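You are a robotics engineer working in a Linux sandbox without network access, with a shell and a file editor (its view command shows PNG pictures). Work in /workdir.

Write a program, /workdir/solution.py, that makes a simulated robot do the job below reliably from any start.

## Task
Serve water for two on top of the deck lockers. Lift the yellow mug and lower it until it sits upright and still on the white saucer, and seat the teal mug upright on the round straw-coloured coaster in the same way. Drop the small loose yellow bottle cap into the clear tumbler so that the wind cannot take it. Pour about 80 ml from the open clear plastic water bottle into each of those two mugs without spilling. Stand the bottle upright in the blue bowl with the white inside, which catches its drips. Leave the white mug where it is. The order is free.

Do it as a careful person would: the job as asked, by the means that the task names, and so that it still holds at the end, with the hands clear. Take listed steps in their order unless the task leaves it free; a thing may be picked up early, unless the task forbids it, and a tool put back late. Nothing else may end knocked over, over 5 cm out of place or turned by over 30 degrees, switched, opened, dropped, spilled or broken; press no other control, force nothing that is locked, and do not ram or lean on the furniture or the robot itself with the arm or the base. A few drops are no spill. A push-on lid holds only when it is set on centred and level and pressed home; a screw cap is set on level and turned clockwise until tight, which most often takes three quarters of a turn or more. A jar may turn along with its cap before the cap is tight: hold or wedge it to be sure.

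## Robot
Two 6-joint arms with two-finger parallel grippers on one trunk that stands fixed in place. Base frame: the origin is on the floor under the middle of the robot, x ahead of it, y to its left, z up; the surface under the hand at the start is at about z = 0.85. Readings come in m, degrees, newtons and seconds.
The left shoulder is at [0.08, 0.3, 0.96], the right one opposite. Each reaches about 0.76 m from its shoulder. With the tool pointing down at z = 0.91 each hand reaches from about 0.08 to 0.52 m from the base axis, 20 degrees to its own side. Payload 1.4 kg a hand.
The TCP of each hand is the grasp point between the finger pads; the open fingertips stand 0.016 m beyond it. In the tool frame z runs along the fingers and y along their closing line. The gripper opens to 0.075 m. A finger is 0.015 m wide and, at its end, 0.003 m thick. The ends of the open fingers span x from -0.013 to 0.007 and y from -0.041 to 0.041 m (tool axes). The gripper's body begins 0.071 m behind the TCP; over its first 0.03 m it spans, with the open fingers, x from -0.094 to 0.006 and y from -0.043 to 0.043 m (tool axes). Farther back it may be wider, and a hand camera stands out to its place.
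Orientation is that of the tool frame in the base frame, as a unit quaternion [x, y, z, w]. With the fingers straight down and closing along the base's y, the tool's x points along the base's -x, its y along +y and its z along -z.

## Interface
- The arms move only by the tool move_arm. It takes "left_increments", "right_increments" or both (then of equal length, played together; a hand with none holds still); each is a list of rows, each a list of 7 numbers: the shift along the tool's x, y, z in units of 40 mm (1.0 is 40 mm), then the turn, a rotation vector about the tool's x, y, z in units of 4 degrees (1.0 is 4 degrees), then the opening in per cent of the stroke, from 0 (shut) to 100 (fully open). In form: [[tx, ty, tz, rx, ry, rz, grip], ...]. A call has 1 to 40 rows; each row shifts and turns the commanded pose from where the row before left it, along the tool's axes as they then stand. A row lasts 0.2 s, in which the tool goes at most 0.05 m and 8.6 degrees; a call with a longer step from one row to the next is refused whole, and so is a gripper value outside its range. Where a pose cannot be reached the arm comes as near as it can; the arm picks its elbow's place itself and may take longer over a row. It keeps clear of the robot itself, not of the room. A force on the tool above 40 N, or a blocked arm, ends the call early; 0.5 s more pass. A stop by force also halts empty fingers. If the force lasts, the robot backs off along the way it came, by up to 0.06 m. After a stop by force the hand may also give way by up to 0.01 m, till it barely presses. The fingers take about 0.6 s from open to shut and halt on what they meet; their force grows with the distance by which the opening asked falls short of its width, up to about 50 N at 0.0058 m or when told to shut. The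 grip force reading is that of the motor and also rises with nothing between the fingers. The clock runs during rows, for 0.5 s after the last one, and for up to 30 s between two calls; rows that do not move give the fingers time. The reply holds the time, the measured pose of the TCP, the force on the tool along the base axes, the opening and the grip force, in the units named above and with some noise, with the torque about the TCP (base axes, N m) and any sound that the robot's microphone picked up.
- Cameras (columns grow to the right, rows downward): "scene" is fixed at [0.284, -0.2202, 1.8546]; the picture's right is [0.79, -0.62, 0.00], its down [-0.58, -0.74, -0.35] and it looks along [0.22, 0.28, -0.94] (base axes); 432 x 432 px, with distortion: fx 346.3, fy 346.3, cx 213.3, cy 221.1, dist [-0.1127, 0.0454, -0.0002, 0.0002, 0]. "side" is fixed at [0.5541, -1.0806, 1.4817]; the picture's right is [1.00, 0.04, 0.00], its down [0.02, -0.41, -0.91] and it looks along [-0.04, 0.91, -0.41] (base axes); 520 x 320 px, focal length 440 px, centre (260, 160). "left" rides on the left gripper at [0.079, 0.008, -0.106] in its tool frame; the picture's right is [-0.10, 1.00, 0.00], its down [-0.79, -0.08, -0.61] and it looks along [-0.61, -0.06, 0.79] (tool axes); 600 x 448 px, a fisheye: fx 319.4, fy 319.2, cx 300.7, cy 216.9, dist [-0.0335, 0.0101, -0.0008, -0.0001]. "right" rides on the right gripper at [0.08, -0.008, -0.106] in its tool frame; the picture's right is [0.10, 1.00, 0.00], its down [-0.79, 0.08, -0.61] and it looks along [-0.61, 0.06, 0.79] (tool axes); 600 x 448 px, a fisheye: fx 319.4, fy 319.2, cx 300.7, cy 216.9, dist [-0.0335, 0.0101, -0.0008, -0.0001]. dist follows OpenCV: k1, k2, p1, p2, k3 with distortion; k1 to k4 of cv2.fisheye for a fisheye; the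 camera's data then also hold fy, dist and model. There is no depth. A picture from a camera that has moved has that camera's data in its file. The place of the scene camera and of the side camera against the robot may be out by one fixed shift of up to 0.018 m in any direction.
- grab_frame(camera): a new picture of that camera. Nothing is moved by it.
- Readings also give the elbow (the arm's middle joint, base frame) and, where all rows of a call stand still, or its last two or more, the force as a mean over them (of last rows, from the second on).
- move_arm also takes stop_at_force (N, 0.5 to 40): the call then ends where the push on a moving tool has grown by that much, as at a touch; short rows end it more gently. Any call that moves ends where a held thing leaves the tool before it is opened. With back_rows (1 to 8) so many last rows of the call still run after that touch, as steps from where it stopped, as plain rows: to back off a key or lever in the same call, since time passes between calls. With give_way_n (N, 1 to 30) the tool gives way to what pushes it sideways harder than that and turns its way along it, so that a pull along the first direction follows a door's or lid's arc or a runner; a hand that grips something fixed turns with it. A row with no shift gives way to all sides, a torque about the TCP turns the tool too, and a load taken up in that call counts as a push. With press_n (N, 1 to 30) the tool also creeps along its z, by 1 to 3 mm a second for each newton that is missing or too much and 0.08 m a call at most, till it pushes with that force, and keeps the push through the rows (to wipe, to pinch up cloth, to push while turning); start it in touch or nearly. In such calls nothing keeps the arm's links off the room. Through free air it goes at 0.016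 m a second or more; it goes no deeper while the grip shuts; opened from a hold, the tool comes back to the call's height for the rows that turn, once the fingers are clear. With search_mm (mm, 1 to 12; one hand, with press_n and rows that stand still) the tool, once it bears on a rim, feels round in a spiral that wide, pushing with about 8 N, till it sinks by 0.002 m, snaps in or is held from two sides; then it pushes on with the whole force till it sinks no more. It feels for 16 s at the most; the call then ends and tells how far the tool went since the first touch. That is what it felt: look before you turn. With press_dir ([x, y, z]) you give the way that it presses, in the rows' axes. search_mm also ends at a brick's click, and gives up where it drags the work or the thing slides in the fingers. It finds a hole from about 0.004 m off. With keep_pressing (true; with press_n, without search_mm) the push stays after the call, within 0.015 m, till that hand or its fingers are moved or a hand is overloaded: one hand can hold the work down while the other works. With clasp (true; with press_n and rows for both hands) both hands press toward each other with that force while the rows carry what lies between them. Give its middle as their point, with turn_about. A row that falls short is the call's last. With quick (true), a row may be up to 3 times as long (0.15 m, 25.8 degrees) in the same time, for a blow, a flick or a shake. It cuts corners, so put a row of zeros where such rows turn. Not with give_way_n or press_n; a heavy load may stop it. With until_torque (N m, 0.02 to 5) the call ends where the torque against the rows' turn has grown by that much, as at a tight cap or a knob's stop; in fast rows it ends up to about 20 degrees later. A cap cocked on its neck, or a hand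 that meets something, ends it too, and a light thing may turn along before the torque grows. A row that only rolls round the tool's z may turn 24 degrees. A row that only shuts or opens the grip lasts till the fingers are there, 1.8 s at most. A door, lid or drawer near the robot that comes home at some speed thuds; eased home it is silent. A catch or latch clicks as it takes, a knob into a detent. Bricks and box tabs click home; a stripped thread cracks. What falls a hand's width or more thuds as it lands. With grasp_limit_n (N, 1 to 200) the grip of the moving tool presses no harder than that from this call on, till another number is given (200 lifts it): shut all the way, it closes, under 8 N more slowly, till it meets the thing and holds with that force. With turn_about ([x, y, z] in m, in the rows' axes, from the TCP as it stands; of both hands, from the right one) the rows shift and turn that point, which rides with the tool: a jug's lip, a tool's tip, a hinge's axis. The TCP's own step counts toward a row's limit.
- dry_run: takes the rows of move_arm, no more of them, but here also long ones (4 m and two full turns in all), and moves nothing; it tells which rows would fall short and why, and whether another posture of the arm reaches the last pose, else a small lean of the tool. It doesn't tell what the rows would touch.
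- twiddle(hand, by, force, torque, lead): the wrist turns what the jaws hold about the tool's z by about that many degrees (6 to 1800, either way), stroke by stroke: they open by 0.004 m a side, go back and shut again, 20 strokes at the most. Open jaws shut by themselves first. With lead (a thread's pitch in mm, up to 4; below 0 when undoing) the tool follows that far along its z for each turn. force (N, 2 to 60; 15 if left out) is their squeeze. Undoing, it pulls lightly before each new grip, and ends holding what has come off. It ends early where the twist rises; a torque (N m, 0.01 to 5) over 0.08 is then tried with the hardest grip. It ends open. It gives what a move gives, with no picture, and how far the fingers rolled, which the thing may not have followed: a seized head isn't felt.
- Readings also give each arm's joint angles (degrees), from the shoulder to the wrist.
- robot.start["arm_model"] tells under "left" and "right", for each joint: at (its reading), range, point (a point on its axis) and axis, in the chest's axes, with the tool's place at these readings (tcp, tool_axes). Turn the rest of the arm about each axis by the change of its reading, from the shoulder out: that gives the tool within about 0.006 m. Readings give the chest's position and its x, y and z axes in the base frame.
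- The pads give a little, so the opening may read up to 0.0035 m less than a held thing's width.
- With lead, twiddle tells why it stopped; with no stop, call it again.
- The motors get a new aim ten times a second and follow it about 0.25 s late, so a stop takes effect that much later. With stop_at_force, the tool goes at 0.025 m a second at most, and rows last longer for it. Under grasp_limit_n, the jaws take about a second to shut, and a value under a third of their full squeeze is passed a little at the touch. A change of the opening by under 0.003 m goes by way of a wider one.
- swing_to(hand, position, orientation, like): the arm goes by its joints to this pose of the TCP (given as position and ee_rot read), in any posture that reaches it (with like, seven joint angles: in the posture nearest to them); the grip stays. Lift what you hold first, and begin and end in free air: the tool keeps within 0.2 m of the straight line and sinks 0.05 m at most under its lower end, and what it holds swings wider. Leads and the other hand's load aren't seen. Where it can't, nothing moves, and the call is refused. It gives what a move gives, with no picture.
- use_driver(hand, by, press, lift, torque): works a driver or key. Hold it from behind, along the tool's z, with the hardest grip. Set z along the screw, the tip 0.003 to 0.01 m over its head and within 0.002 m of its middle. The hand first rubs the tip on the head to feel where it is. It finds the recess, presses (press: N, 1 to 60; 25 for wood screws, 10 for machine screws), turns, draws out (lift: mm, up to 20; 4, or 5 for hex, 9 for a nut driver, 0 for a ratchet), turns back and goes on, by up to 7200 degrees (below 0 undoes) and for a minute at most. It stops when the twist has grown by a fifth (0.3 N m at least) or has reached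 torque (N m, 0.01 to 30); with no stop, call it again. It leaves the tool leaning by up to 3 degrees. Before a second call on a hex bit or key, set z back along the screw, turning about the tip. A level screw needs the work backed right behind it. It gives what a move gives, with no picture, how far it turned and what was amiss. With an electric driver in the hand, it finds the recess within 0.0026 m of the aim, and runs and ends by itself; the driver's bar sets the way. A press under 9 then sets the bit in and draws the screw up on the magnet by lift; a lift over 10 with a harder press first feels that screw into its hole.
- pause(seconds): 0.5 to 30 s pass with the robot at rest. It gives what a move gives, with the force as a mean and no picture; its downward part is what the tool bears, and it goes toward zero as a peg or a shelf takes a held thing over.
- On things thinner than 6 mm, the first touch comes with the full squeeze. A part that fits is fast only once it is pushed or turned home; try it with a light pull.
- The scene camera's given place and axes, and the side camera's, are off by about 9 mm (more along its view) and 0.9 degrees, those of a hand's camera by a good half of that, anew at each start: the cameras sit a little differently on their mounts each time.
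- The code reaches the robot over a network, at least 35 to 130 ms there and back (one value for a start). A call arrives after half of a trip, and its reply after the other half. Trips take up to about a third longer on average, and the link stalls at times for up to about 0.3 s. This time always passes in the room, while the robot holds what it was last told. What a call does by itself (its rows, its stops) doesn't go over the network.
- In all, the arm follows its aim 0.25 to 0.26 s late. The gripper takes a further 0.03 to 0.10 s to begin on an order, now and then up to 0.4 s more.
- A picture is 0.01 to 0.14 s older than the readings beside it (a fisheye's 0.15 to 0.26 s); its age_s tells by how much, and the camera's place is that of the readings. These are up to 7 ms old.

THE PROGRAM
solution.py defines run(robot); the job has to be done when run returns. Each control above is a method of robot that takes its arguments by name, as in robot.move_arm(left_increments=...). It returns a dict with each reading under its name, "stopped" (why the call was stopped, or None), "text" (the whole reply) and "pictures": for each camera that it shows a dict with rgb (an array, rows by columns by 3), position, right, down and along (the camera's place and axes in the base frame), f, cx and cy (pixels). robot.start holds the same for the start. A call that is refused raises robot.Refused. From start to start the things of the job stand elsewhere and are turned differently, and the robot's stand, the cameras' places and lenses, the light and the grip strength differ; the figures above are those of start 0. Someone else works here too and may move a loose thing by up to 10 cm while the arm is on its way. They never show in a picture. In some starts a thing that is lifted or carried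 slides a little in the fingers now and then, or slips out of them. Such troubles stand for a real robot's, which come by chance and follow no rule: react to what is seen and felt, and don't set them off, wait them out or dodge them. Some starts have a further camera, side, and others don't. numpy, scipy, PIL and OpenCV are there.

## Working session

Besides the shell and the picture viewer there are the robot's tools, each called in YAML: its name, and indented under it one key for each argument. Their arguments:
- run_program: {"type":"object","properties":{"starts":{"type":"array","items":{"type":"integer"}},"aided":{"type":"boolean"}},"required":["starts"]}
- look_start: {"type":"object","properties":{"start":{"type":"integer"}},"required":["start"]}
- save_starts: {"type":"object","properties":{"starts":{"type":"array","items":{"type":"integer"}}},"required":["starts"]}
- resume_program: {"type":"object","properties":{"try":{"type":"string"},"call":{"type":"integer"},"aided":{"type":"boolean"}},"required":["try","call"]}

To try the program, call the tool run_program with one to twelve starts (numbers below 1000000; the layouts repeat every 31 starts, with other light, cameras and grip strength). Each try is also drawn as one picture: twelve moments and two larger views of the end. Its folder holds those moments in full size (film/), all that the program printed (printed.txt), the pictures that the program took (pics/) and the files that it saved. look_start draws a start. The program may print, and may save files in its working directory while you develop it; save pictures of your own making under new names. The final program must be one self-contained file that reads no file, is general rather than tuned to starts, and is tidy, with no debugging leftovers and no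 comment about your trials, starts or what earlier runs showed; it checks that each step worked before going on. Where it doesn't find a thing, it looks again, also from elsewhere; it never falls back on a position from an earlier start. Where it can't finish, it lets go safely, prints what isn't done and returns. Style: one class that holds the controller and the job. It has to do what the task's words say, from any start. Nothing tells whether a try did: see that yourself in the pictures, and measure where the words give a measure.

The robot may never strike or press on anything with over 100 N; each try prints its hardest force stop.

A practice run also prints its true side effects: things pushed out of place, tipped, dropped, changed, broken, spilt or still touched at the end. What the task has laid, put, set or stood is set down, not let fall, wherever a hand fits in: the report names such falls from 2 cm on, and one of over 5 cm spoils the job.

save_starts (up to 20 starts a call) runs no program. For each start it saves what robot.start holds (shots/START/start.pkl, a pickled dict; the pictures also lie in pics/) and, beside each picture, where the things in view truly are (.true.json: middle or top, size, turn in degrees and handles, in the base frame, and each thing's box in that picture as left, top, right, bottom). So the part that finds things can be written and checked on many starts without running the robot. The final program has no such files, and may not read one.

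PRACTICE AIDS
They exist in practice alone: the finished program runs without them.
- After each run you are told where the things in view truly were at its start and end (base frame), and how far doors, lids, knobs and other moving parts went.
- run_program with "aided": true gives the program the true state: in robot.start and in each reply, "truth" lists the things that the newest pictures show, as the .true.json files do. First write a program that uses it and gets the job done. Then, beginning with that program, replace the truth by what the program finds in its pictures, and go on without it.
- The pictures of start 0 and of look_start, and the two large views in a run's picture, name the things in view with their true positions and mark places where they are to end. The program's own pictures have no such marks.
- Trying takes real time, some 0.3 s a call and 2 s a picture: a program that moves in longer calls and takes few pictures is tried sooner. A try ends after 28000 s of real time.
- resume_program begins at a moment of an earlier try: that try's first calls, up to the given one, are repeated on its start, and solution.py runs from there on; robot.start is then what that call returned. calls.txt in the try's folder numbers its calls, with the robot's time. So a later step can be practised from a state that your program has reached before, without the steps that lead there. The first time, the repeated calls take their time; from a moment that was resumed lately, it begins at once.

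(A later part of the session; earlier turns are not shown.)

View /workdir/v/a.png

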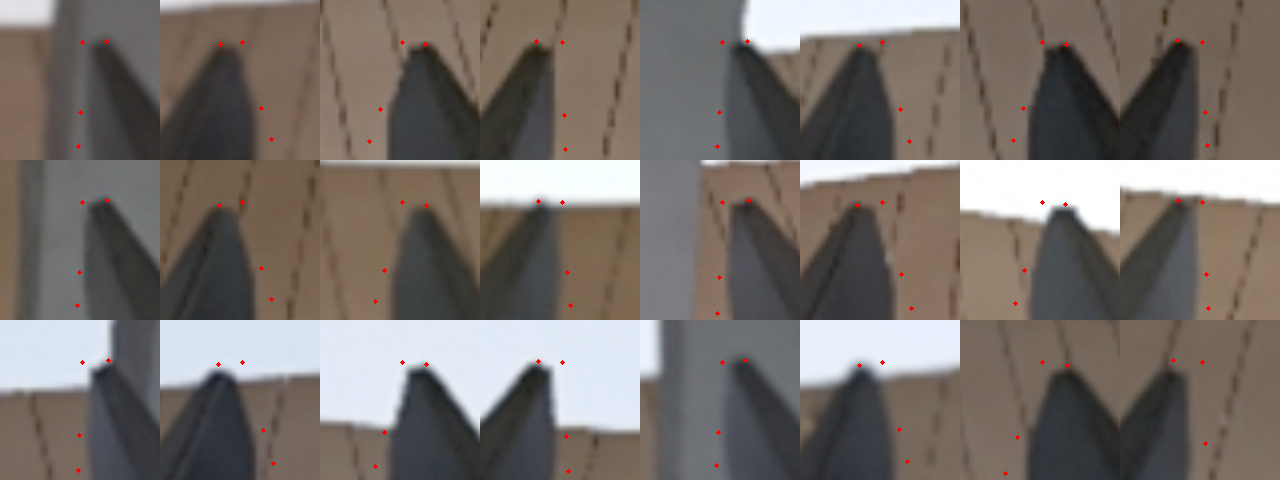

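```bash
cd /workdir; ls; cat src/a_const.py; cat src/b_kin.py
```

```text
e1.py
e2.py
e3.py
e4.py
e5.py
fit0.py
k0.py
lib0.py
mk.py
off.py
pics
runs
shots
sol.py
solution.py
src
start0
t1.py
t2.py
t3.py
t4.py
t5.py
t6.py
t7.py
util.py
v
"""Serves water for two on the deck lockers.

The things are tracked by fitting their outlines to the pictures.  The same filter estimates where the
cameras and the hands truly are, so every grasp and placing is aimed by sight just before it is made.
Lengths are in metres and angles in radians.  A pose is (x, y, z, azimuth, pitch, roll) of a TCP.
"""
import cv2
import numpy as np
from scipy.spatial.transform import Rotation

DEG = np.pi / 180
UP = np.array([0.0, 0.0, 1.0])
BALL = np.array([(np.cos(a) * np.cos(b), np.sin(a) * np.cos(b), np.sin(b))
                 for a in np.arange(8) * np.pi / 4 for b in np.arange(-2, 3) * np.pi / 4])
TOP = 0.85
SIDE = {"left": 1, "right": -1}

# The arms.  Joints are ordered base, shoulder, elbow, wrist pitch, wrist yaw, roll.
BASE = np.array([0.06, 0.3, 0.96])
UPPER_ARM, FOREARM, WRIST = 0.264, np.array([-0.06, 0.245]), 0.074
TOOL = np.array([0.044, 0.0, 0.1663])
JOINT_LOW = np.array([-120, -60, 16, -87, -87, -117]) * DEG
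JOINT_HIGH = np.array([120, 110, 170, 87, 87, 117]) * DEG
STIFFNESS = np.array([80.0, 80.0, 80.0, 10.0, 10.0, 10.0])
STROKE = 0.075

# Spheres (x, y, z, radius) round a finger, with y counted from its pad, and round the rest of a hand.
FINGER = np.array([[-0.001, 0.002, 0.009, 0.008], [-0.004, 0.007, -0.012, 0.011], [-0.008, 0.011, -0.033, 0.015],
                   [-0.011, 0.016, -0.052, 0.019], [-0.048, 0.012, -0.048, 0.020]])
PALM = np.array([[-0.012, 0.022, -0.075, 0.024], [-0.012, -0.022, -0.075, 0.024], [-0.08, 0.022, -0.072, 0.026],
                 [-0.08, -0.022, -0.072, 0.026], [-0.044, 0, -0.11, 0.035], [-0.044, 0, -0.166, 0.04],
                 [0.015, 0, -0.117, 0.012], [0.048, 0, -0.117, 0.012], [0.083, 0, -0.115, 0.018]])
# Corners of a finger, and its two edges as the hand's camera sees them, from the tip back.
FINGER_HULL = np.array([[0.007, 0, 0.017], [-0.01, 0, 0.017], [0.007, 0.004, 0.017], [-0.066, 0, -0.04],
                        [-0.1, 0, -0.06], [0.007, 0, -0.06], [0.007, 0.034, -0.06], [0.007, 0.018, -0.022]])
FINGER_EDGES = np.array([[[-0.010, 0, 0.0049], [-0.016, 0, -0.0021], [-0.024, 0.0006, -0.0101],
                          [-0.032, 0.0013, -0.0181], [-0.040, 0.002, -0.0261]],
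                         [[0.006, 0.0059, 0.0039], [0.006, 0.0073, -0.0041], [0.006, 0.0089, -0.0121],
                          [0.006, 0.0121, -0.0201], [0.006, 0.0155, -0.0281]]])

# Colour channels: weights of red, green and blue, and the step that makes a clear edge.
CHANNELS = {"yellow": ([0.5, 0.5, -1.0], 40), "teal": ([-0.6, 1.0, -0.4], 12), "white": ([0.6, 0.4, 0.0], 40),
            "red": ([1.0, 0.0, 0.0], 20), "green": ([-0.5, 1.0, -0.5], 10), "pale": ([1.0, 0.0, -0.45], 12),
            "blue": ([-0.5, -0.5, 1.0], 25)}

# Outlines: (kind, radius, height, channel, sign).  A "ring" is seen whole, "top" and "foot" are the arcs that
# bound a body, "face" is an arc across its front, "side" its two flanks; sign 1 is stronger inside or above.
OUTLINES = {
    "saucer": [("ring", 0.075, 0.019, "white", 1)],
    "bowl": [("ring", 0.064, 0.058, "red", 1), ("ring", 0.0645, 0.058, "blue", -1)],
    "coaster": [("ring", 0.047, 0.003, "yellow", 1)],
    "yellow mug": [("top", 0.039, 0.087, "yellow", 1), ("side", 0.038, (0.01, 0.08), "yellow", 1),
                   ("foot", 0.0375, 0.003, "yellow", 1), ("ring", 0.0345, 0.087, "yellow", -1)],
    "teal mug": [("top", 0.039, 0.087, "teal", 1), ("side", 0.038, (0.01, 0.08), "teal", 1),
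                 ("foot", 0.0375, 0.003, "teal", 1), ("ring", 0.0345, 0.087, "teal", -1)],
    "white mug": [("top", 0.039, 0.087, "white", 1), ("side", 0.038, (0.01, 0.08), "white", 1),
                  ("foot", 0.0375, 0.003, "white", 1)],
    "bottle": [("side", 0.032, (0.01, 0.135), "pale", 1), ("foot", 0.031, 0.003, "pale", 1),
               ("face", 0.032, 0.06, "green", 1)],
    "tumbler": [("top", 0.039, 0.091, "pale", 1), ("side", 0.038, (0.06, 0.088), "pale", 1),
                ("foot", 0.037, 0.056, "pale", 1)],
    "cap": [("top", 0.016, 0.012, "yellow", 1), ("foot", 0.016, 0.001, "yellow", 1)],
}
# Bodies as upright cylinders (radius, height).
BODIES = {"saucer": [(0.075, 0.02)], "bowl": [(0.068, 0.059)], "coaster": [(0.047, 0.005)],
          "yellow mug": [(0.039, 0.088)], "teal mug": [(0.039, 0.088)], "white mug": [(0.039, 0.088)],
          "bottle": [(0.032, 0.16), (0.02, 0.213)], "tumbler": [(0.04, 0.092)], "cap": [(0.016, 0.013)]}
MUGS = ("yellow mug", "teal mug", "white mug")
HANDLE = np.array([[0.050, 0.072], [0.063, 0.069], [0.072, 0.058], [0.072, 0.044], [0.064, 0.030], [0.050, 0.022]])


class WaterService:
    """The controller and the job."""

    def __init__(self, robot):
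        self.robot = robot
        self.reply = robot.start
        self.random = np.random.default_rng(1)
        self.fixed = [name for name in ("scene", "side") if name in robot.start["pictures"]]
        self.command = {hand: self.reading(hand) for hand in SIDE}
        self.trim = {hand: np.zeros(6) for hand in SIDE}
        self.opening = {hand: STROKE for hand in SIDE}
        self.held = {hand: None for hand in SIDE}
        self.weight = {hand: 0.0 for hand in SIDE}
        self.start_filter()

    # ------------------------------------------------------------------ geometry

    @staticmethod
    def turn(axis, angle):
        """Rotation matrices about the x, y or z axis."""
        angle = np.asarray(angle, float)
        matrix = np.zeros(angle.shape + (3, 3))
        i, j = (axis + 1) % 3, (axis + 2) % 3
        matrix[..., axis, axis] = 1
        matrix[..., i, i] = matrix[..., j, j] = np.cos(angle)
        matrix[..., j, i] = np.sin(angle)
        matrix[..., i, j] = -np.sin(angle)
        return matrix

    @staticmethod
    def unit(vectors):
        return vectors / (np.linalg.norm(vectors, axis=-1, keepdims=True) + 1e-12)

    @staticmethod
    def heading(azimuth):
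        return np.stack([np.cos(azimuth), np.sin(azimuth), np.zeros_like(azimuth)], -1)

    def axes(self, pose):
        return self.turn(2, pose[..., 3]) @ self.turn(1, pose[..., 4] + np.pi / 2) @ self.turn(2, pose[..., 5])

    @staticmethod
    def as_pose(position, axes):
        azimuth = np.arctan2(axes[..., 1, 2], axes[..., 0, 2])
        pitch = -np.arcsin(np.clip(axes[..., 2, 2], -1, 1))
        roll = np.arctan2(axes[..., 2, 1], -axes[..., 2, 0])
        return np.concatenate([position, np.stack([azimuth, pitch, roll], -1)], -1)

    def forward(self, hand, joints, links=False):
        """The TCP's position and axes at these joint angles, or the spheres round the arm's links."""
        base, shoulder, elbow, pitch, yaw, roll = np.moveaxis(joints, -1, 0)
        plane = self.turn(2, base)
        upper, fore = plane @ self.turn(1, shoulder), plane @ self.turn(1, shoulder + elbow)
        link = plane @ self.turn(1, shoulder + elbow + pitch - np.pi / 2)
        at_shoulder = BASE * [1, SIDE[hand], 1] + 0.02 * plane[..., 0]
        at_elbow = at_shoulder + UPPER_ARM * upper[..., 2]
        at_pitch = at_elbow + FOREARM[0] * fore[..., 0] + FOREARM[1] * fore[..., 2]
        at_wrist = at_pitch + WRIST * link[..., 0]
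        if links:
            bend = at_elbow + FOREARM[0] * fore[..., 0] + 0.05 * fore[..., 2]
            centres = [at_shoulder + k * (at_elbow - at_shoulder) for k in (0.25, 0.5, 0.75, 1)]
            centres += [bend + k * (at_pitch - bend) for k in (0, 0.25, 0.5, 0.75, 1)]
            centres = np.stack(centres + [at_wrist + 0.07 * link[..., 2]], -2)
            return centres, np.array([0.045, 0.045, 0.045, 0.055, 0.045, 0.04, 0.038, 0.038, 0.042, 0.038])
        axes = link @ self.turn(2, yaw) @ self.turn(1, np.pi / 2) @ self.turn(2, roll)
        return at_wrist + axes @ TOOL, axes

    def inverse(self, hand, position, axes):
        """Joint angles for a TCP pose, and how far they keep from the limits (negative: out of reach)."""
        wrist = position - axes @ TOOL - BASE * [1, SIDE[hand], 1]
        base = np.arctan2(wrist[..., 1], wrist[..., 0])
        local = self.turn(2, -base) @ axes
        yaw = np.arcsin(np.clip(local[..., 1, 2], -1, 1))
        dip = np.arctan2(-local[..., 2, 2], local[..., 0, 2])
        roll = np.arctan2(local[..., 1, 0], local[..., 1, 1])
        out = np.hypot(wrist[..., 0], wrist[..., 1]) - 0.02 - WRIST * np.cos(dip)
        rise = wrist[..., 2] + WRIST * np.sin(dip)
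        fore = np.hypot(*FOREARM)
        cosine = (out ** 2 + rise ** 2 - UPPER_ARM ** 2 - fore ** 2) / (2 * UPPER_ARM * fore)
        bend = np.arccos(np.clip(cosine, -1, 1))
        shoulder = np.arctan2(out, rise) - np.arctan2(fore * np.sin(bend), UPPER_ARM + fore * np.cos(bend))
        elbow = bend + np.arctan2(-FOREARM[0], FOREARM[1])
        joints = np.stack([base, shoulder, elbow, dip + np.pi / 2 - shoulder - elbow, yaw, roll], -1)
        room = np.minimum(joints - JOINT_LOW, JOINT_HIGH - joints).min(-1)
        return joints, np.minimum(room, 2 * (0.99 - cosine))

    def reading(self, hand):
        return np.array(self.reply[hand + "_position"]), Rotation.from_quat(self.reply[hand + "_ee_rot"]).as_matrix()

    def read_joints(self, hand):
        return self.inverse(hand, *self.reading(hand))[0]

    def true_frame(self, hand, joints=None):
        """Where the TCP truly is at these read joint angles, by default the present ones."""
        error = self.state[self.slot[hand]]
        joints = self.read_joints(hand) if joints is None else joints
        position, axes = self.forward(hand, joints + error[:6] + error[6:12])
        return position + error[12:], axes

    def true_pose(self, hand):
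        return self.as_pose(*self.true_frame(hand))

    def joints_for(self, hand, pose):
        """The joint readings at which the TCP truly has this pose, and their room to the limits."""
        error = self.state[self.slot[hand]]
        joints, room = self.inverse(hand, pose[..., :3] - error[12:], self.axes(pose))
        joints = joints - error[:6] - error[6:12]
        return joints, np.minimum(room, np.minimum(joints - JOINT_LOW, JOINT_HIGH - joints).min(-1))

    @staticmethod
    def both_fingers(points, opening):
        """Points given from one pad, as they lie on the two fingers."""
        moved = np.array(points, float)
        moved[..., 1] += opening / 2
        mirrored = moved.copy()
        mirrored[..., 1] *= -1
        return np.concatenate([moved, mirrored])
```

```bash
cd /workdir; cat src/c_see.py; cat off.py; cat util.py; cat mk.py
```

```text
    # ------------------------------------------------------------------ pictures

    def start_filter(self):
        """One Gaussian state: the things' feet, the fixed cameras' errors, and each arm's joint offsets,
        backlash and shift."""
        arm = np.r_[np.array([1, 1.5, 2, 2, 2, 2.5, 0.3, 0.3, 0.4, 1.2, 1, 1]) * DEG, [0.008] * 3]
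        spreads = {name: np.array([1.0, 1.0, 1e-4]) for name in OUTLINES}
        spreads.update({name: np.r_[[0.014] * 3, [1.0 * DEG] * 3] for name in self.fixed})
        spreads.update({hand: arm for hand in SIDE})
        ends = np.cumsum([len(spread) for spread in spreads.values()])
        self.slot = {name: slice(end - len(spreads[name]), end) for name, end in zip(spreads, ends)}
        self.spread = np.concatenate(list(spreads.values()))
        self.state, self.covariance = np.zeros(ends[-1]), np.diag(self.spread ** 2)
        self.known, self.handle, self.views, self.mount, self.seen_at = [], {}, {}, {}, {}
        for hand in SIDE:
            picture, (position, axes) = self.robot.start["pictures"][hand], self.reading(hand)
            self.mount[hand] = [(picture["position"] - position) @ axes, axes.T @ self.picture_axes(picture)]
            self.seen_at[hand] = self.read_joints(hand)

    def foot(self, name):
        return self.state[self.slot[name]].copy()

    def put(self, name, foot, spread=0.01, height_spread=1e-4):
        """Starts tracking a thing afresh at this place."""
        slot = self.slot[name]
        self.state[slot] = foot
        self.covariance[slot, :] = self.covariance[:, slot] = 0
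        self.covariance[slot, slot] = np.diag(np.square([spread, spread, height_spread]))
        if name not in self.known:
            self.known.append(name)

    def forget(self, name):
        if name in self.known:
            self.known.remove(name)

    @staticmethod
    def picture_axes(picture):
        return Rotation.from_matrix(np.array([picture["right"], picture["down"], picture["along"]]).T).as_matrix()

    def snap(self, camera):
        """Takes a picture and notes how the robot stood in it."""
        picture = self.robot.grab_frame(camera=camera)["pictures"][camera]
        view = dict(picture, camera=camera, maps={}, image=picture["rgb"].astype(np.float32),
                    joints={hand: self.read_joints(hand) for hand in SIDE},
                    widths={hand: self.reply[hand + "_width"] for hand in SIDE})
        self.place_camera(view)
        self.views[camera] = view
        return view

    def camera_frame(self, view):
        camera = view["camera"]
        if camera in SIDE:
            position, axes = self.true_frame(camera, view["joints"][camera])
            return position + axes @ self.mount[camera][0], axes @ self.mount[camera][1]
        error = self.state[self.slot[camera]]
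        return view["position"] + error[:3], Rotation.from_rotvec(error[3:]).as_matrix() @ self.picture_axes(view)

    def place_camera(self, view):
        view["eye"], view["axes"] = self.camera_frame(view)

    def camera_jacobian(self, view):
        """How the camera shifts and turns with each of its entries in the state."""
        slot, columns = self.slot[view["camera"]], []
        eye, axes = self.camera_frame(view)
        for index in range(slot.start, slot.stop):
            self.state[index] += 1e-5
            moved, turned = self.camera_frame(view)
            self.state[index] -= 1e-5
            change = turned @ axes.T
            columns.append(np.r_[moved - eye, change[2, 1], change[0, 2], change[1, 0]] / 1e-5)
        return np.array(columns).T

    @staticmethod
    def lens(view, rays):
        """Pixels of rays given in the camera's axes."""
        x, y, z = np.moveaxis(rays, -1, 0)
        k = [float(value) for value in view.get("dist", np.zeros(5))]
        if view.get("model") == "fisheye":
            radius = np.hypot(x, y) + 1e-9
            angle = np.minimum(np.arctan2(radius, z), 1.7)
            square = angle * angle
            scale = angle * (1 + square * (k[0] + square * (k[1] + square * (k[2] + square * k[3])))) / radius
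            u, v = x * scale, y * scale
        else:
            depth = np.maximum(z, 1e-3)
            x, y = np.clip(x / depth, -2, 2), np.clip(y / depth, -2, 2)
            square = x * x + y * y
            scale = 1 + square * (k[0] + square * (k[1] + square * k[4]))
            u = x * scale + 2 * k[2] * x * y + k[3] * (square + 2 * x * x)
            v = y * scale + k[2] * (square + 2 * y * y) + 2 * k[3] * x * y
        return np.stack([view["cx"] + view["f"] * u, view["cy"] + view.get("fy", view["f"]) * v], -1)

    def project(self, view, points):
        return self.lens(view, (points - view["eye"]) @ view["axes"])

    @staticmethod
    def sample(image, pixels, outside=np.nan):
        flat = pixels.reshape(-1, 2).astype(np.float32)
        padded = np.concatenate([flat, np.zeros((1024 - len(flat) % 1024, 2), np.float32)]).reshape(-1, 1024, 2)
        values = cv2.remap(image, padded, None, cv2.INTER_LINEAR, borderValue=[outside] * 4)
        return values.reshape((-1,) + image.shape[2:])[:len(flat)].reshape(pixels.shape[:-1] + image.shape[2:])

    @staticmethod
    def channel(view, name):
        """A colour channel, in units of a clear edge."""
        if name not in view["maps"]:
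            weights, step = CHANNELS[name]
            view["maps"][name] = cv2.GaussianBlur(view["image"] @ np.float32(weights) / step, (0, 0), 0.7)
        return view["maps"][name]

    def thing_frame(self, name, joints=None):
        """A thing's foot and axes, whether it stands or is held."""
        for hand, held in self.held.items():
            if held and held["name"] == name:
                position, axes = self.true_frame(hand, joints and joints[hand])
                return position + axes @ held["foot"], axes @ held["axes"]
        return self.foot(name), np.eye(3)

    def hull_points(self, name, handle=True):
        """Points whose convex hulls make up a thing, in its own axes."""
        circle = self.heading(np.linspace(0, 2 * np.pi, 20, endpoint=False))
        parts = [np.concatenate([circle * radius + UP * z for z in (0, height / 2, height)])
                 for radius, height in BODIES[name]]
        if name == "bowl":
            parts[0][:20] *= 0.6
        if handle and name in self.handle:
            parts.append(HANDLE[:, :1] * self.heading(self.handle[name]) + HANDLE[:, 1:] * UP)
        return parts

    def free_mask(self, view, name=None, foot=None):
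        """Where the picture may show this thing: not the robot, nor things that stand before it."""
        mask = np.ones(view["image"].shape[:2], np.float32)

        def cover(points, border):
            hull = cv2.convexHull(np.clip(self.project(view, points), -3000, 3000).astype(np.int32))
            cv2.fillConvexPoly(mask, hull, 0)
            cv2.polylines(mask, [hull], True, 0, 2 * border)

        for hand in SIDE:
            position, axes = self.true_frame(hand, view["joints"][hand])
            if hand == view["camera"]:
                for finger in np.split(self.both_fingers(FINGER_HULL, view["widths"][hand]), 2):
                    between = [finger + k * (corner - finger) for corner in finger for k in (0.33, 0.67, 1)]
                    cover(position + np.concatenate(between) @ axes.T, 4)
                for edge in np.arange(-0.05, 0.05, 0.02):
                    plate = [(x, y, z) for x in (0.008, -0.1) for y in (edge, edge + 0.02) for z in (-0.058, -0.1)]
                    cover(position + np.array(plate) @ axes.T, 4)
                cv2.circle(mask, (int(view["cx"]), int(view["cy"])), int(1.02 * view["f"]) + 100, 0, 200)
                continue
            spheres = np.concatenate([self.both_fingers(FINGER, view["widths"][hand]), PALM])
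            centres, radii = self.forward(hand, view["joints"][hand], links=True)
            centres = np.concatenate([centres, position + spheres[:, :3] @ axes.T])
            for centre, radius in zip(centres, np.r_[radii, spheres[:, 3]]):
                if (centre - view["eye"]) @ view["axes"][:, 2] > radius:
                    cover(centre + BALL * (radius + 0.008), 1)
        for other in self.known + [held["name"] for held in self.held.values() if held]:
            there, axes = self.thing_frame(other, view["joints"])
            if other == name or (there - view["eye"]) @ view["axes"][:, 2] < 0:
                continue
            if foot is None or self.hides(other, there, name, foot, view["eye"]):
                for part in self.hull_points(other):
                    cover(there + part @ axes.T, 2)
        return mask

    @staticmethod
    def hides(other, there, name, foot, eye):
        """Whether another thing is the one in front where the two overlap in a picture."""
        if other in ("saucer", "coaster"):
            return False
        if name in ("saucer", "coaster"):
            return True
        if np.hypot(*(there - foot)[:2]) < 0.03:
            return other in ("bowl", "tumbler") or name == "bowl"
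        return np.hypot(*(there - eye)[:2]) < np.hypot(*(foot - eye)[:2])

    def outline(self, name, eye):
        """A thing's edges as seen from eyes (..., 3) in its own axes.  For each feature: points, tangents,
        outward normals, which points show, the channel and its sign."""
        eye = eye[..., None, :]
        facing, distance = np.arctan2(eye[..., 1], eye[..., 0]), np.hypot(eye[..., 0], eye[..., 1])
        features = []
        for kind, radius, height, channel, sign in OUTLINES[name]:
            flank = np.arccos(np.minimum(1, radius / (distance + 1e-9)))
            if kind == "side":
                height = np.tile(np.linspace(*height, 8), 2)
                radial = self.heading(facing + flank * np.repeat([1, -1], 8))
                tangents, outward, shows = UP + 0 * radial, radial, flank + 0 * height > 0.3
            else:
                around = np.linspace(-np.pi, np.pi, 32, endpoint=False)
                radial = self.heading(facing + around)
                tangents, rise, near = np.cross(UP, radial), eye[..., 2] - height, np.abs(around) < flank
                shows = {"ring": rise + 0 * around > 0.15 * distance, "top": near != (rise > 0),
                         "foot": near == (rise > 0), "face": np.abs(around) < flank - 0.25}[kind]
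                outward = {"top": radial + UP, "foot": radial - UP, "face": 0 * radial - UP}.get(kind, radial)
            points = radial * radius + np.multiply.outer(height, UP)
            normals = self.unit(np.cross(tangents, points - eye))
            normals *= np.sign((normals * outward).sum(-1, keepdims=True))
            features.append((points, tangents, normals, shows, channel, sign))
        return features

    def evidence(self, view, name, feet, mask, reach=0.003):
        """For each of these feet: the summed edge evidence and the number of edge points in sight."""
        total = count = 0
        rays = (feet - view["eye"]).astype(np.float32)
        for points, _, normals, shows, channel, sign in self.outline(name, -rays):
            points = points + rays[..., None, :]
            step = normals * np.maximum(reach, 1.5 * np.linalg.norm(rays, axis=-1) / view["f"])[..., None, None]
            inner, outer = (self.lens(view, ((points + k * step) @ view["axes"]).astype(np.float32)) for k in (-1, 1))
            image = self.channel(view, channel)
            contrast = np.tanh(sign * (self.sample(image, inner) - self.sample(image, outer)))
            shows = shows & np.isfinite(contrast) & (self.sample(mask, (inner + outer) / 2, 0) > 0.5)
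            total, count = total + np.where(shows, contrast, 0).sum(-1), count + shows.sum(-1)
        return total, count

    def find_edges(self, view, points, tangents, normals, image, width, mask=None):
        """Looks across an outline for the nearest step down in the image.  Gives the points that found one,
        how their pixels move across the edge as they shift, and how far off they lie."""
        pixels = self.project(view, points)
        slopes = np.stack([self.project(view, points + 1e-5 * axis) - pixels for axis in np.eye(3)], -1) / 1e-5
        along = np.einsum("nij,nj->ni", slopes, tangents)
        across = self.unit(along[:, ::-1] * [1, -1])
        gradients = np.einsum("ni,nij->nj", across, slopes)
        flip = np.sign((gradients * normals).sum(-1, keepdims=True))
        offsets = np.arange(-width - 1.5, width + 1.6, 0.5)
        profiles = self.sample(image, pixels[:, None] + offsets[:, None] * (across * flip)[:, None])
        steps, offsets = np.nan_to_num(profiles[:, :-4] - profiles[:, 4:]), offsets[3:-3]
        peaks = (steps[:, 1:-1] >= steps[:, :-2]) & (steps[:, 1:-1] >= steps[:, 2:])
        merit = np.where(peaks, steps[:, 1:-1], 0) * np.exp(-0.5 * (offsets / width) ** 2)
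        best, rows = merit.argmax(1), np.arange(len(points))
        before, peak, after = (steps[rows, best + k] for k in range(3))
        misses = offsets[best] + 0.25 * (before - after) / np.minimum(before - 2 * peak + after, -1e-6)
        good = (merit[rows, best] > 0.15) & ((points - view["eye"]) @ view["axes"][:, 2] > 0.02)
        if mask is not None:
            good &= self.sample(mask, pixels, 0) > 0.5
        return points[good], (gradients * flip)[good], misses[good]

    def edge_rows(self, view, name, foot, axes, width, mask):
        """All edge measurements of a thing, with their weights."""
        rows = []
        for points, tangents, normals, shows, channel, sign in self.outline(name, (view["eye"] - foot) @ axes):
            points, gradients, misses = self.find_edges(
                view, foot + points[shows] @ axes.T, tangents[shows] @ axes.T, normals[shows] @ axes.T,
                sign * self.channel(view, channel), width, mask)
            doubt = 0.0015 if name in ("bottle", "tumbler") else 0.0008
            variances = (0.5 ** 2 + doubt ** 2 * (gradients ** 2).sum(-1)) * max(1, len(points) / 6)
            rows.append((points, gradients, misses, 1 / variances))
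        return [np.concatenate(column) for column in zip(*rows)]

    @staticmethod
    def robust_step(design, misses, weights, information, drift, width):
        """A Gauss-Newton step that discounts stray edges; drift is how far the prior mean was left."""
        step = np.zeros(design.shape[1])
        for scale in (1.5, 1.0, 0.6, 0.4, 0.4):
            damped = weights / (1 + ((misses - design @ step) / (scale * width)) ** 2)
            normal = information + design.T @ (design * damped[:, None])
            step = np.linalg.solve(normal, design.T @ (misses * damped) - information @ drift)
        return step, normal

    def age(self, view):
        """Lets old knowledge fade: things creep a little, and an arm's backlash changes as it moves."""
        for name in self.known:
            slot = self.slot[name]
            self.covariance[slot, slot] += np.diag([0.0004 ** 2, 0.0004 ** 2, 0])
        hand = view["camera"]
        if hand in SIDE:
            travel = np.abs(view["joints"][hand] - self.seen_at[hand]).max()
            keep = 0.97 * np.exp(-travel / (45 * DEG))
            play = slice(self.slot[hand].start + 6, self.slot[hand].start + 12)
            self.state[play] *= keep
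            self.covariance[play, :] *= keep
            self.covariance[:, play] *= keep
            self.covariance[play, play] += np.diag(self.spread[play] ** 2) * (1 - keep ** 2)
            self.seen_at[hand] = view["joints"][hand]
            self.place_camera(view)

    def align(self, view):
        """Coarse search for the error of the camera's place, within its uncertainty."""
        slot, jacobian = self.slot[view["camera"]], self.camera_jacobian(view)
        root = np.linalg.cholesky(self.covariance[slot, slot])
        edges = []
        for name in self.known:
            foot = self.foot(name)
            mask = self.free_mask(view, name, foot)
            for points, _, normals, shows, channel, sign in self.outline(name, view["eye"] - foot)[:3]:
                shows = shows & (self.sample(mask, self.project(view, foot + points), 0) > 0.5)
                edges.append((foot + points[shows] - view["eye"], normals[shows], sign * self.channel(view, channel)))
        if sum(len(rays) for rays, _, _ in edges) < 20:
            return
        blur = np.sqrt(np.trace((jacobian @ root)[3:] @ (jacobian @ root)[3:].T))
        mean, width = np.zeros(len(root)), 1.3
        for count, reach in ((900, 0.5), (300, 0.3), (300, 0.15)):
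            draws = mean + width * self.random.standard_normal((count, len(root)))
            draws[0] = mean
            twists = draws @ (jacobian @ root).T
            axes = Rotation.from_rotvec(twists[:, 3:]).as_matrix() @ view["axes"]
            scores = -0.5 * (draws @ np.linalg.qr((jacobian @ root).T)[0]) ** 2 @ np.ones(6)
            for rays, normals, image in edges:
                step = normals * np.clip(reach * blur * np.linalg.norm(rays, axis=-1, keepdims=True), 0.003, 0.012)
                inner, outer = (self.sample(image, self.lens(view, ((rays + k * step - twists[:, None, :3]) @ axes)
                                                             .astype(np.float32))) for k in (-1, 1))
                scores += np.nan_to_num(np.tanh(inner - outer)).sum(-1)
            mean, width = draws[scores.argmax()], width * 0.35
        basis = np.linalg.qr((jacobian @ root).T)[0]
        self.state[slot] += root @ basis @ basis.T @ mean
        self.place_camera(view)

    def absorb(self, view, names=None):
        """Updates the filter with the edges in one picture."""
        if names is None:
            self.age(view)
        prior, information = self.state.copy(), np.linalg.inv(self.covariance)
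        if names is None:
            self.align(view)
        masks = {name: self.free_mask(view, name, self.foot(name)) for name in names or self.known}
        for name in list(masks):
            total, count = self.evidence(view, name, self.foot(name), masks[name], 0.005)
            if count < 8 or total < 0.25 * count:
                del masks[name]
        if not masks:
            self.state = prior
            return self.place_camera(view)
        jacobian = self.camera_jacobian(view)
        for width in (7, 4, 3, 2, 2) if view["camera"] in SIDE else (3, 2, 2):
            blocks = []
            for name, mask in masks.items():
                points, gradients, misses, weights = self.edge_rows(view, name, self.foot(name), np.eye(3), width, mask)
                design = np.zeros((len(points), len(prior)))
                design[:, self.slot[name]] = gradients
                design[:, self.slot[view["camera"]]] = \
                    -np.c_[gradients, np.cross(points - view["eye"], gradients)] @ jacobian
                blocks.append((design, misses, weights))
            step, normal = self.robust_step(*map(np.concatenate, zip(*blocks)), information, self.state - prior, width)
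            self.state += step
            self.place_camera(view)
        self.covariance = np.linalg.inv(normal)
        self.covariance = (self.covariance + self.covariance.T) / 2

    def calibrate_mount(self, view):
        """Finds where a hand's camera sits, from the edges of the open fingers.  Tells whether it worked."""
        hand = view["camera"]
        position, axes = self.true_frame(hand, view["joints"][hand])
        opening, steps = view["widths"][hand], np.linspace(0, 1, 4, endpoint=False)[:, None]
        points = (FINGER_EDGES[:, :-1, None] + steps * np.diff(FINGER_EDGES, axis=1)[:, :, None]).reshape(-1, 3)
        tangents = np.repeat(np.diff(FINGER_EDGES, axis=1), len(steps), 1).reshape(-1, 3)
        outward = np.repeat([[0, -1, 0], [0, 1, 0]], len(points) // 2, 0)
        points = position + self.both_fingers(points, opening) @ axes.T
        tangents, outward = (self.both_fingers(vectors, 0) @ axes.T for vectors in (tangents, outward))
        dark, nominal = -self.channel(view, "red"), self.mount[hand][0].copy()
        shifts = self.random.normal(0, 0.006, (4000, 1, 3))
        inner, outer = (self.sample(dark, self.project(view, points + k * outward - shifts @ axes.T))
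                        for k in (-0.002, 0.002))
        self.mount[hand][0] = nominal + shifts[np.nan_to_num(np.tanh(inner - outer)).sum(-1).argmax(), 0]
        for width in (5, 3, 2, 2):
            self.place_camera(view)
            _, gradients, misses = self.find_edges(view, points, tangents, outward, dark, width)
            self.mount[hand][0] += self.robust_step(-gradients @ axes, misses, np.full(len(misses), 0.3),
                                                    np.eye(3) / 0.005 ** 2, self.mount[hand][0] - nominal, width)[0]
        if (np.abs(misses) < 1).sum() < 0.7 * len(points):
            self.mount[hand][0] = nominal
            return False
        return True

import pickle,numpy as np,cv2,json,time
from sol import *
import sol
from util import save,grid,truth,load
np.set_printoptions(precision=1,suppress=True,linewidth=200)
def named(T):
    o={};y={}
    ms=sorted([t for t in T if t['name']=='mug'],key=lambda t:-t['centre'][1])
    for t in T:
        n={'woven coaster':'coaster','lid':'cap','deck tumbler':'tumbler','saucer':'saucer','picnic water bottle':'bottle','bowl':'bowl'}.get(t['name'])
        c=np.array([*t['centre'][:2],t['foot_top_z'][0]]) if 'foot_top_z' in t else None
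        if t['name']=='mug':
            n='yellow mug' if c[1]>.17 else 'teal mug' if c[1]>-.22 else 'white mug';c[:2]-=.0195*np.array([np.cos(np.radians(t['yaw'])),np.sin(np.radians(t['yaw']))]);y[n]=np.radians(t['yaw'])
        if n:o[n]=c
    return o,y
def layout(i):
    T={}
    for c in('scene','side','left','right'):
        for t in truth(i%31,c): T[t['name'],tuple(t['centre'])]=t
    return named(list(T.values()))
class Fake:
    def __init__(s,start): s.start=start;s.next=None
    def grab_frame(s,camera): return s.next
def replay(run):
    L=pickle.load(open(f'/workdir/runs/{run}/log.pkl','rb'))
    w=WaterService(Fake(L[0][2]))
    def gen():
        for t,cm,r in L[1:]:
            if 'left_position' in r: w.reply=r
            for c in r.get('pictures',{}):
                w.robot.next=r; yield t,w.snap(c)
    return w,gen()
def draw(w,v,scale=1,mask=True):
    im=v['rgb'].copy()
    if mask:
        k=w.known;w.known=[];h=w.held;w.held={};m=w.free_mask(v);w.known=k;w.held=h;im[m<.5]=im[m<.5]*.7+[60,0,60]
    im=cv2.resize(im,None,fx=scale,fy=scale,interpolation=cv2.INTER_CUBIC)
    for n in w.known+[h['name'] for h in w.held.values() if h]:
        f,A=w.thing_frame(n,v['joints']);m=w.free_mask(v,n,f)
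        for P,T,N,s,c,sg in w.outline(n,(v['eye']-f)@A):
            u=w.project(v,f+P[s]@A.T);ok=w.sample(m,u,0)>.5
            for q in u[ok]: cv2.circle(im,tuple(np.round(((q+.5)*scale-.5)*16).astype(int)),14,(255,0,0),-1,cv2.LINE_AA,4)
        if n in w.handle:
            for q in w.project(v,f+w.hull_points(n)[-1]@A.T): cv2.circle(im,tuple(np.clip(np.round(q*scale),-999,9999).astype(int)),2,(255,0,255),-1)
    return im
S12=[0,1,3,5,8,9,12,17,21,24,27,30]
import pickle, json, numpy as np, cv2, os
def load(i):
    s=pickle.load(open(f'/workdir/shots/{i}/start.pkl','rb'))
    return s
def truth(i,cam='scene'):
    return json.load(open(f'/workdir/shots/{i}/pics/000_{cam}.true.json'))['things']
def save(name,rgb,scale=1):
    if scale!=1: rgb=cv2.resize(rgb,None,fx=scale,fy=scale,interpolation=cv2.INTER_CUBIC)
    cv2.imwrite('/workdir/v/'+name, cv2.cvtColor(rgb,cv2.COLOR_RGB2BGR) if rgb.ndim==3 else rgb)
def grid(ims,n):
    h=max(i.shape[0] for i in ims); w=max(i.shape[1] for i in ims)
    r=(len(ims)+n-1)//n
    out=np.zeros((r*h,n*w,3),np.uint8)
    for k,i in enumerate(ims):
        out[(k//n)*h:(k//n)*h+i.shape[0],(k%n)*w:(k%n)*w+i.shape[1]]=i
    return out
def project(c,P):
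    P=np.asarray(P,float)-c['position']
    x,y,z=P@c['right'],P@c['down'],P@c['along']
    fx,fy=c['f'],c.get('fy',c['f'])
    if c.get('model')=='fisheye':
        r=np.hypot(x,y)+1e-12;t=np.arctan2(r,z);k=c['dist'];t2=t*t
        s=t*(1+t2*(k[0]+t2*(k[1]+t2*(k[2]+t2*k[3]))))/r
        u,v=x*s,y*s
    else:
        u,v=x/z,y/z
        if 'dist' in c:
            k1,k2,p1,p2,k3=c['dist'];r2=u*u+v*v;s=1+r2*(k1+r2*(k2+r2*k3))
            u,v=u*s+2*p1*u*v+p2*(r2+2*u*u),v*s+p1*(r2+2*v*v)+2*p2*u*v
    return np.stack([c['cx']+fx*u,c['cy']+fy*v],-1)
RINGS={'mug':[(0.039,0.088),(0.039,0)],'woven coaster':[(0.047,0.005)],'lid':[(.016,.013),(.016,0)],'deck tumbler':[(.04,.092),(.033,0)],'saucer':[(.075,.02)],'picnic water bottle':[(.032,0),(.032,.13),(.013,.213)],'bowl':[(.068,.059)]}
def overlay(c,things,scale=1):
    im=cv2.resize(c['rgb'],None,fx=scale,fy=scale,interpolation=cv2.INTER_CUBIC)
    a=np.linspace(0,2*np.pi,60)
    for t in things:
        for r,z in RINGS.get(t['name'],[]):
            P=np.c_[t['centre'][0]+r*np.cos(a),t['centre'][1]+r*np.sin(a),np.full(60,.85+z)]
            cv2.polylines(im,[np.round(((project(c,P)+.5)*scale-.5)*16).astype(np.int32)],True,(255,0,0),1,cv2.LINE_AA,4)
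    return im
def virt(c,target,half,n=400):
    """upright pinhole crop around a world point"""
    d=np.array(target)-c['position'];D=np.linalg.norm(d);d/=D
    r=np.cross(d,[0,0,1]);r/=np.linalg.norm(r);dn=np.cross(d,r)
    g=np.linspace(-half,half,n);X,Y=np.meshgrid(g,g)
    uv=project(c,np.array(target)+X[...,None]*r+Y[...,None]*dn).astype(np.float32)
    return cv2.remap(c['rgb'],uv[...,0],uv[...,1],cv2.INTER_CUBIC)
def pics(run,cam=None):
    L=pickle.load(open(f'/workdir/runs/{run}/log.pkl','rb'))
    return [dict(p,name=c,tag=t) for t,cm,r in L[1:] for c,p in r.get('pictures',{}).items() if cam in (None,c)]
import sys,glob
src=''.join(open(f).read() for f in sorted(glob.glob('/workdir/src/[a-y]_*.py')))
open('/workdir/sol.py','w').write(src)
if len(sys.argv)>1:
    open('/workdir/solution.py','w').write(src+''.join(open(f).read() for f in sys.argv[1:] if f!='clean'))
```

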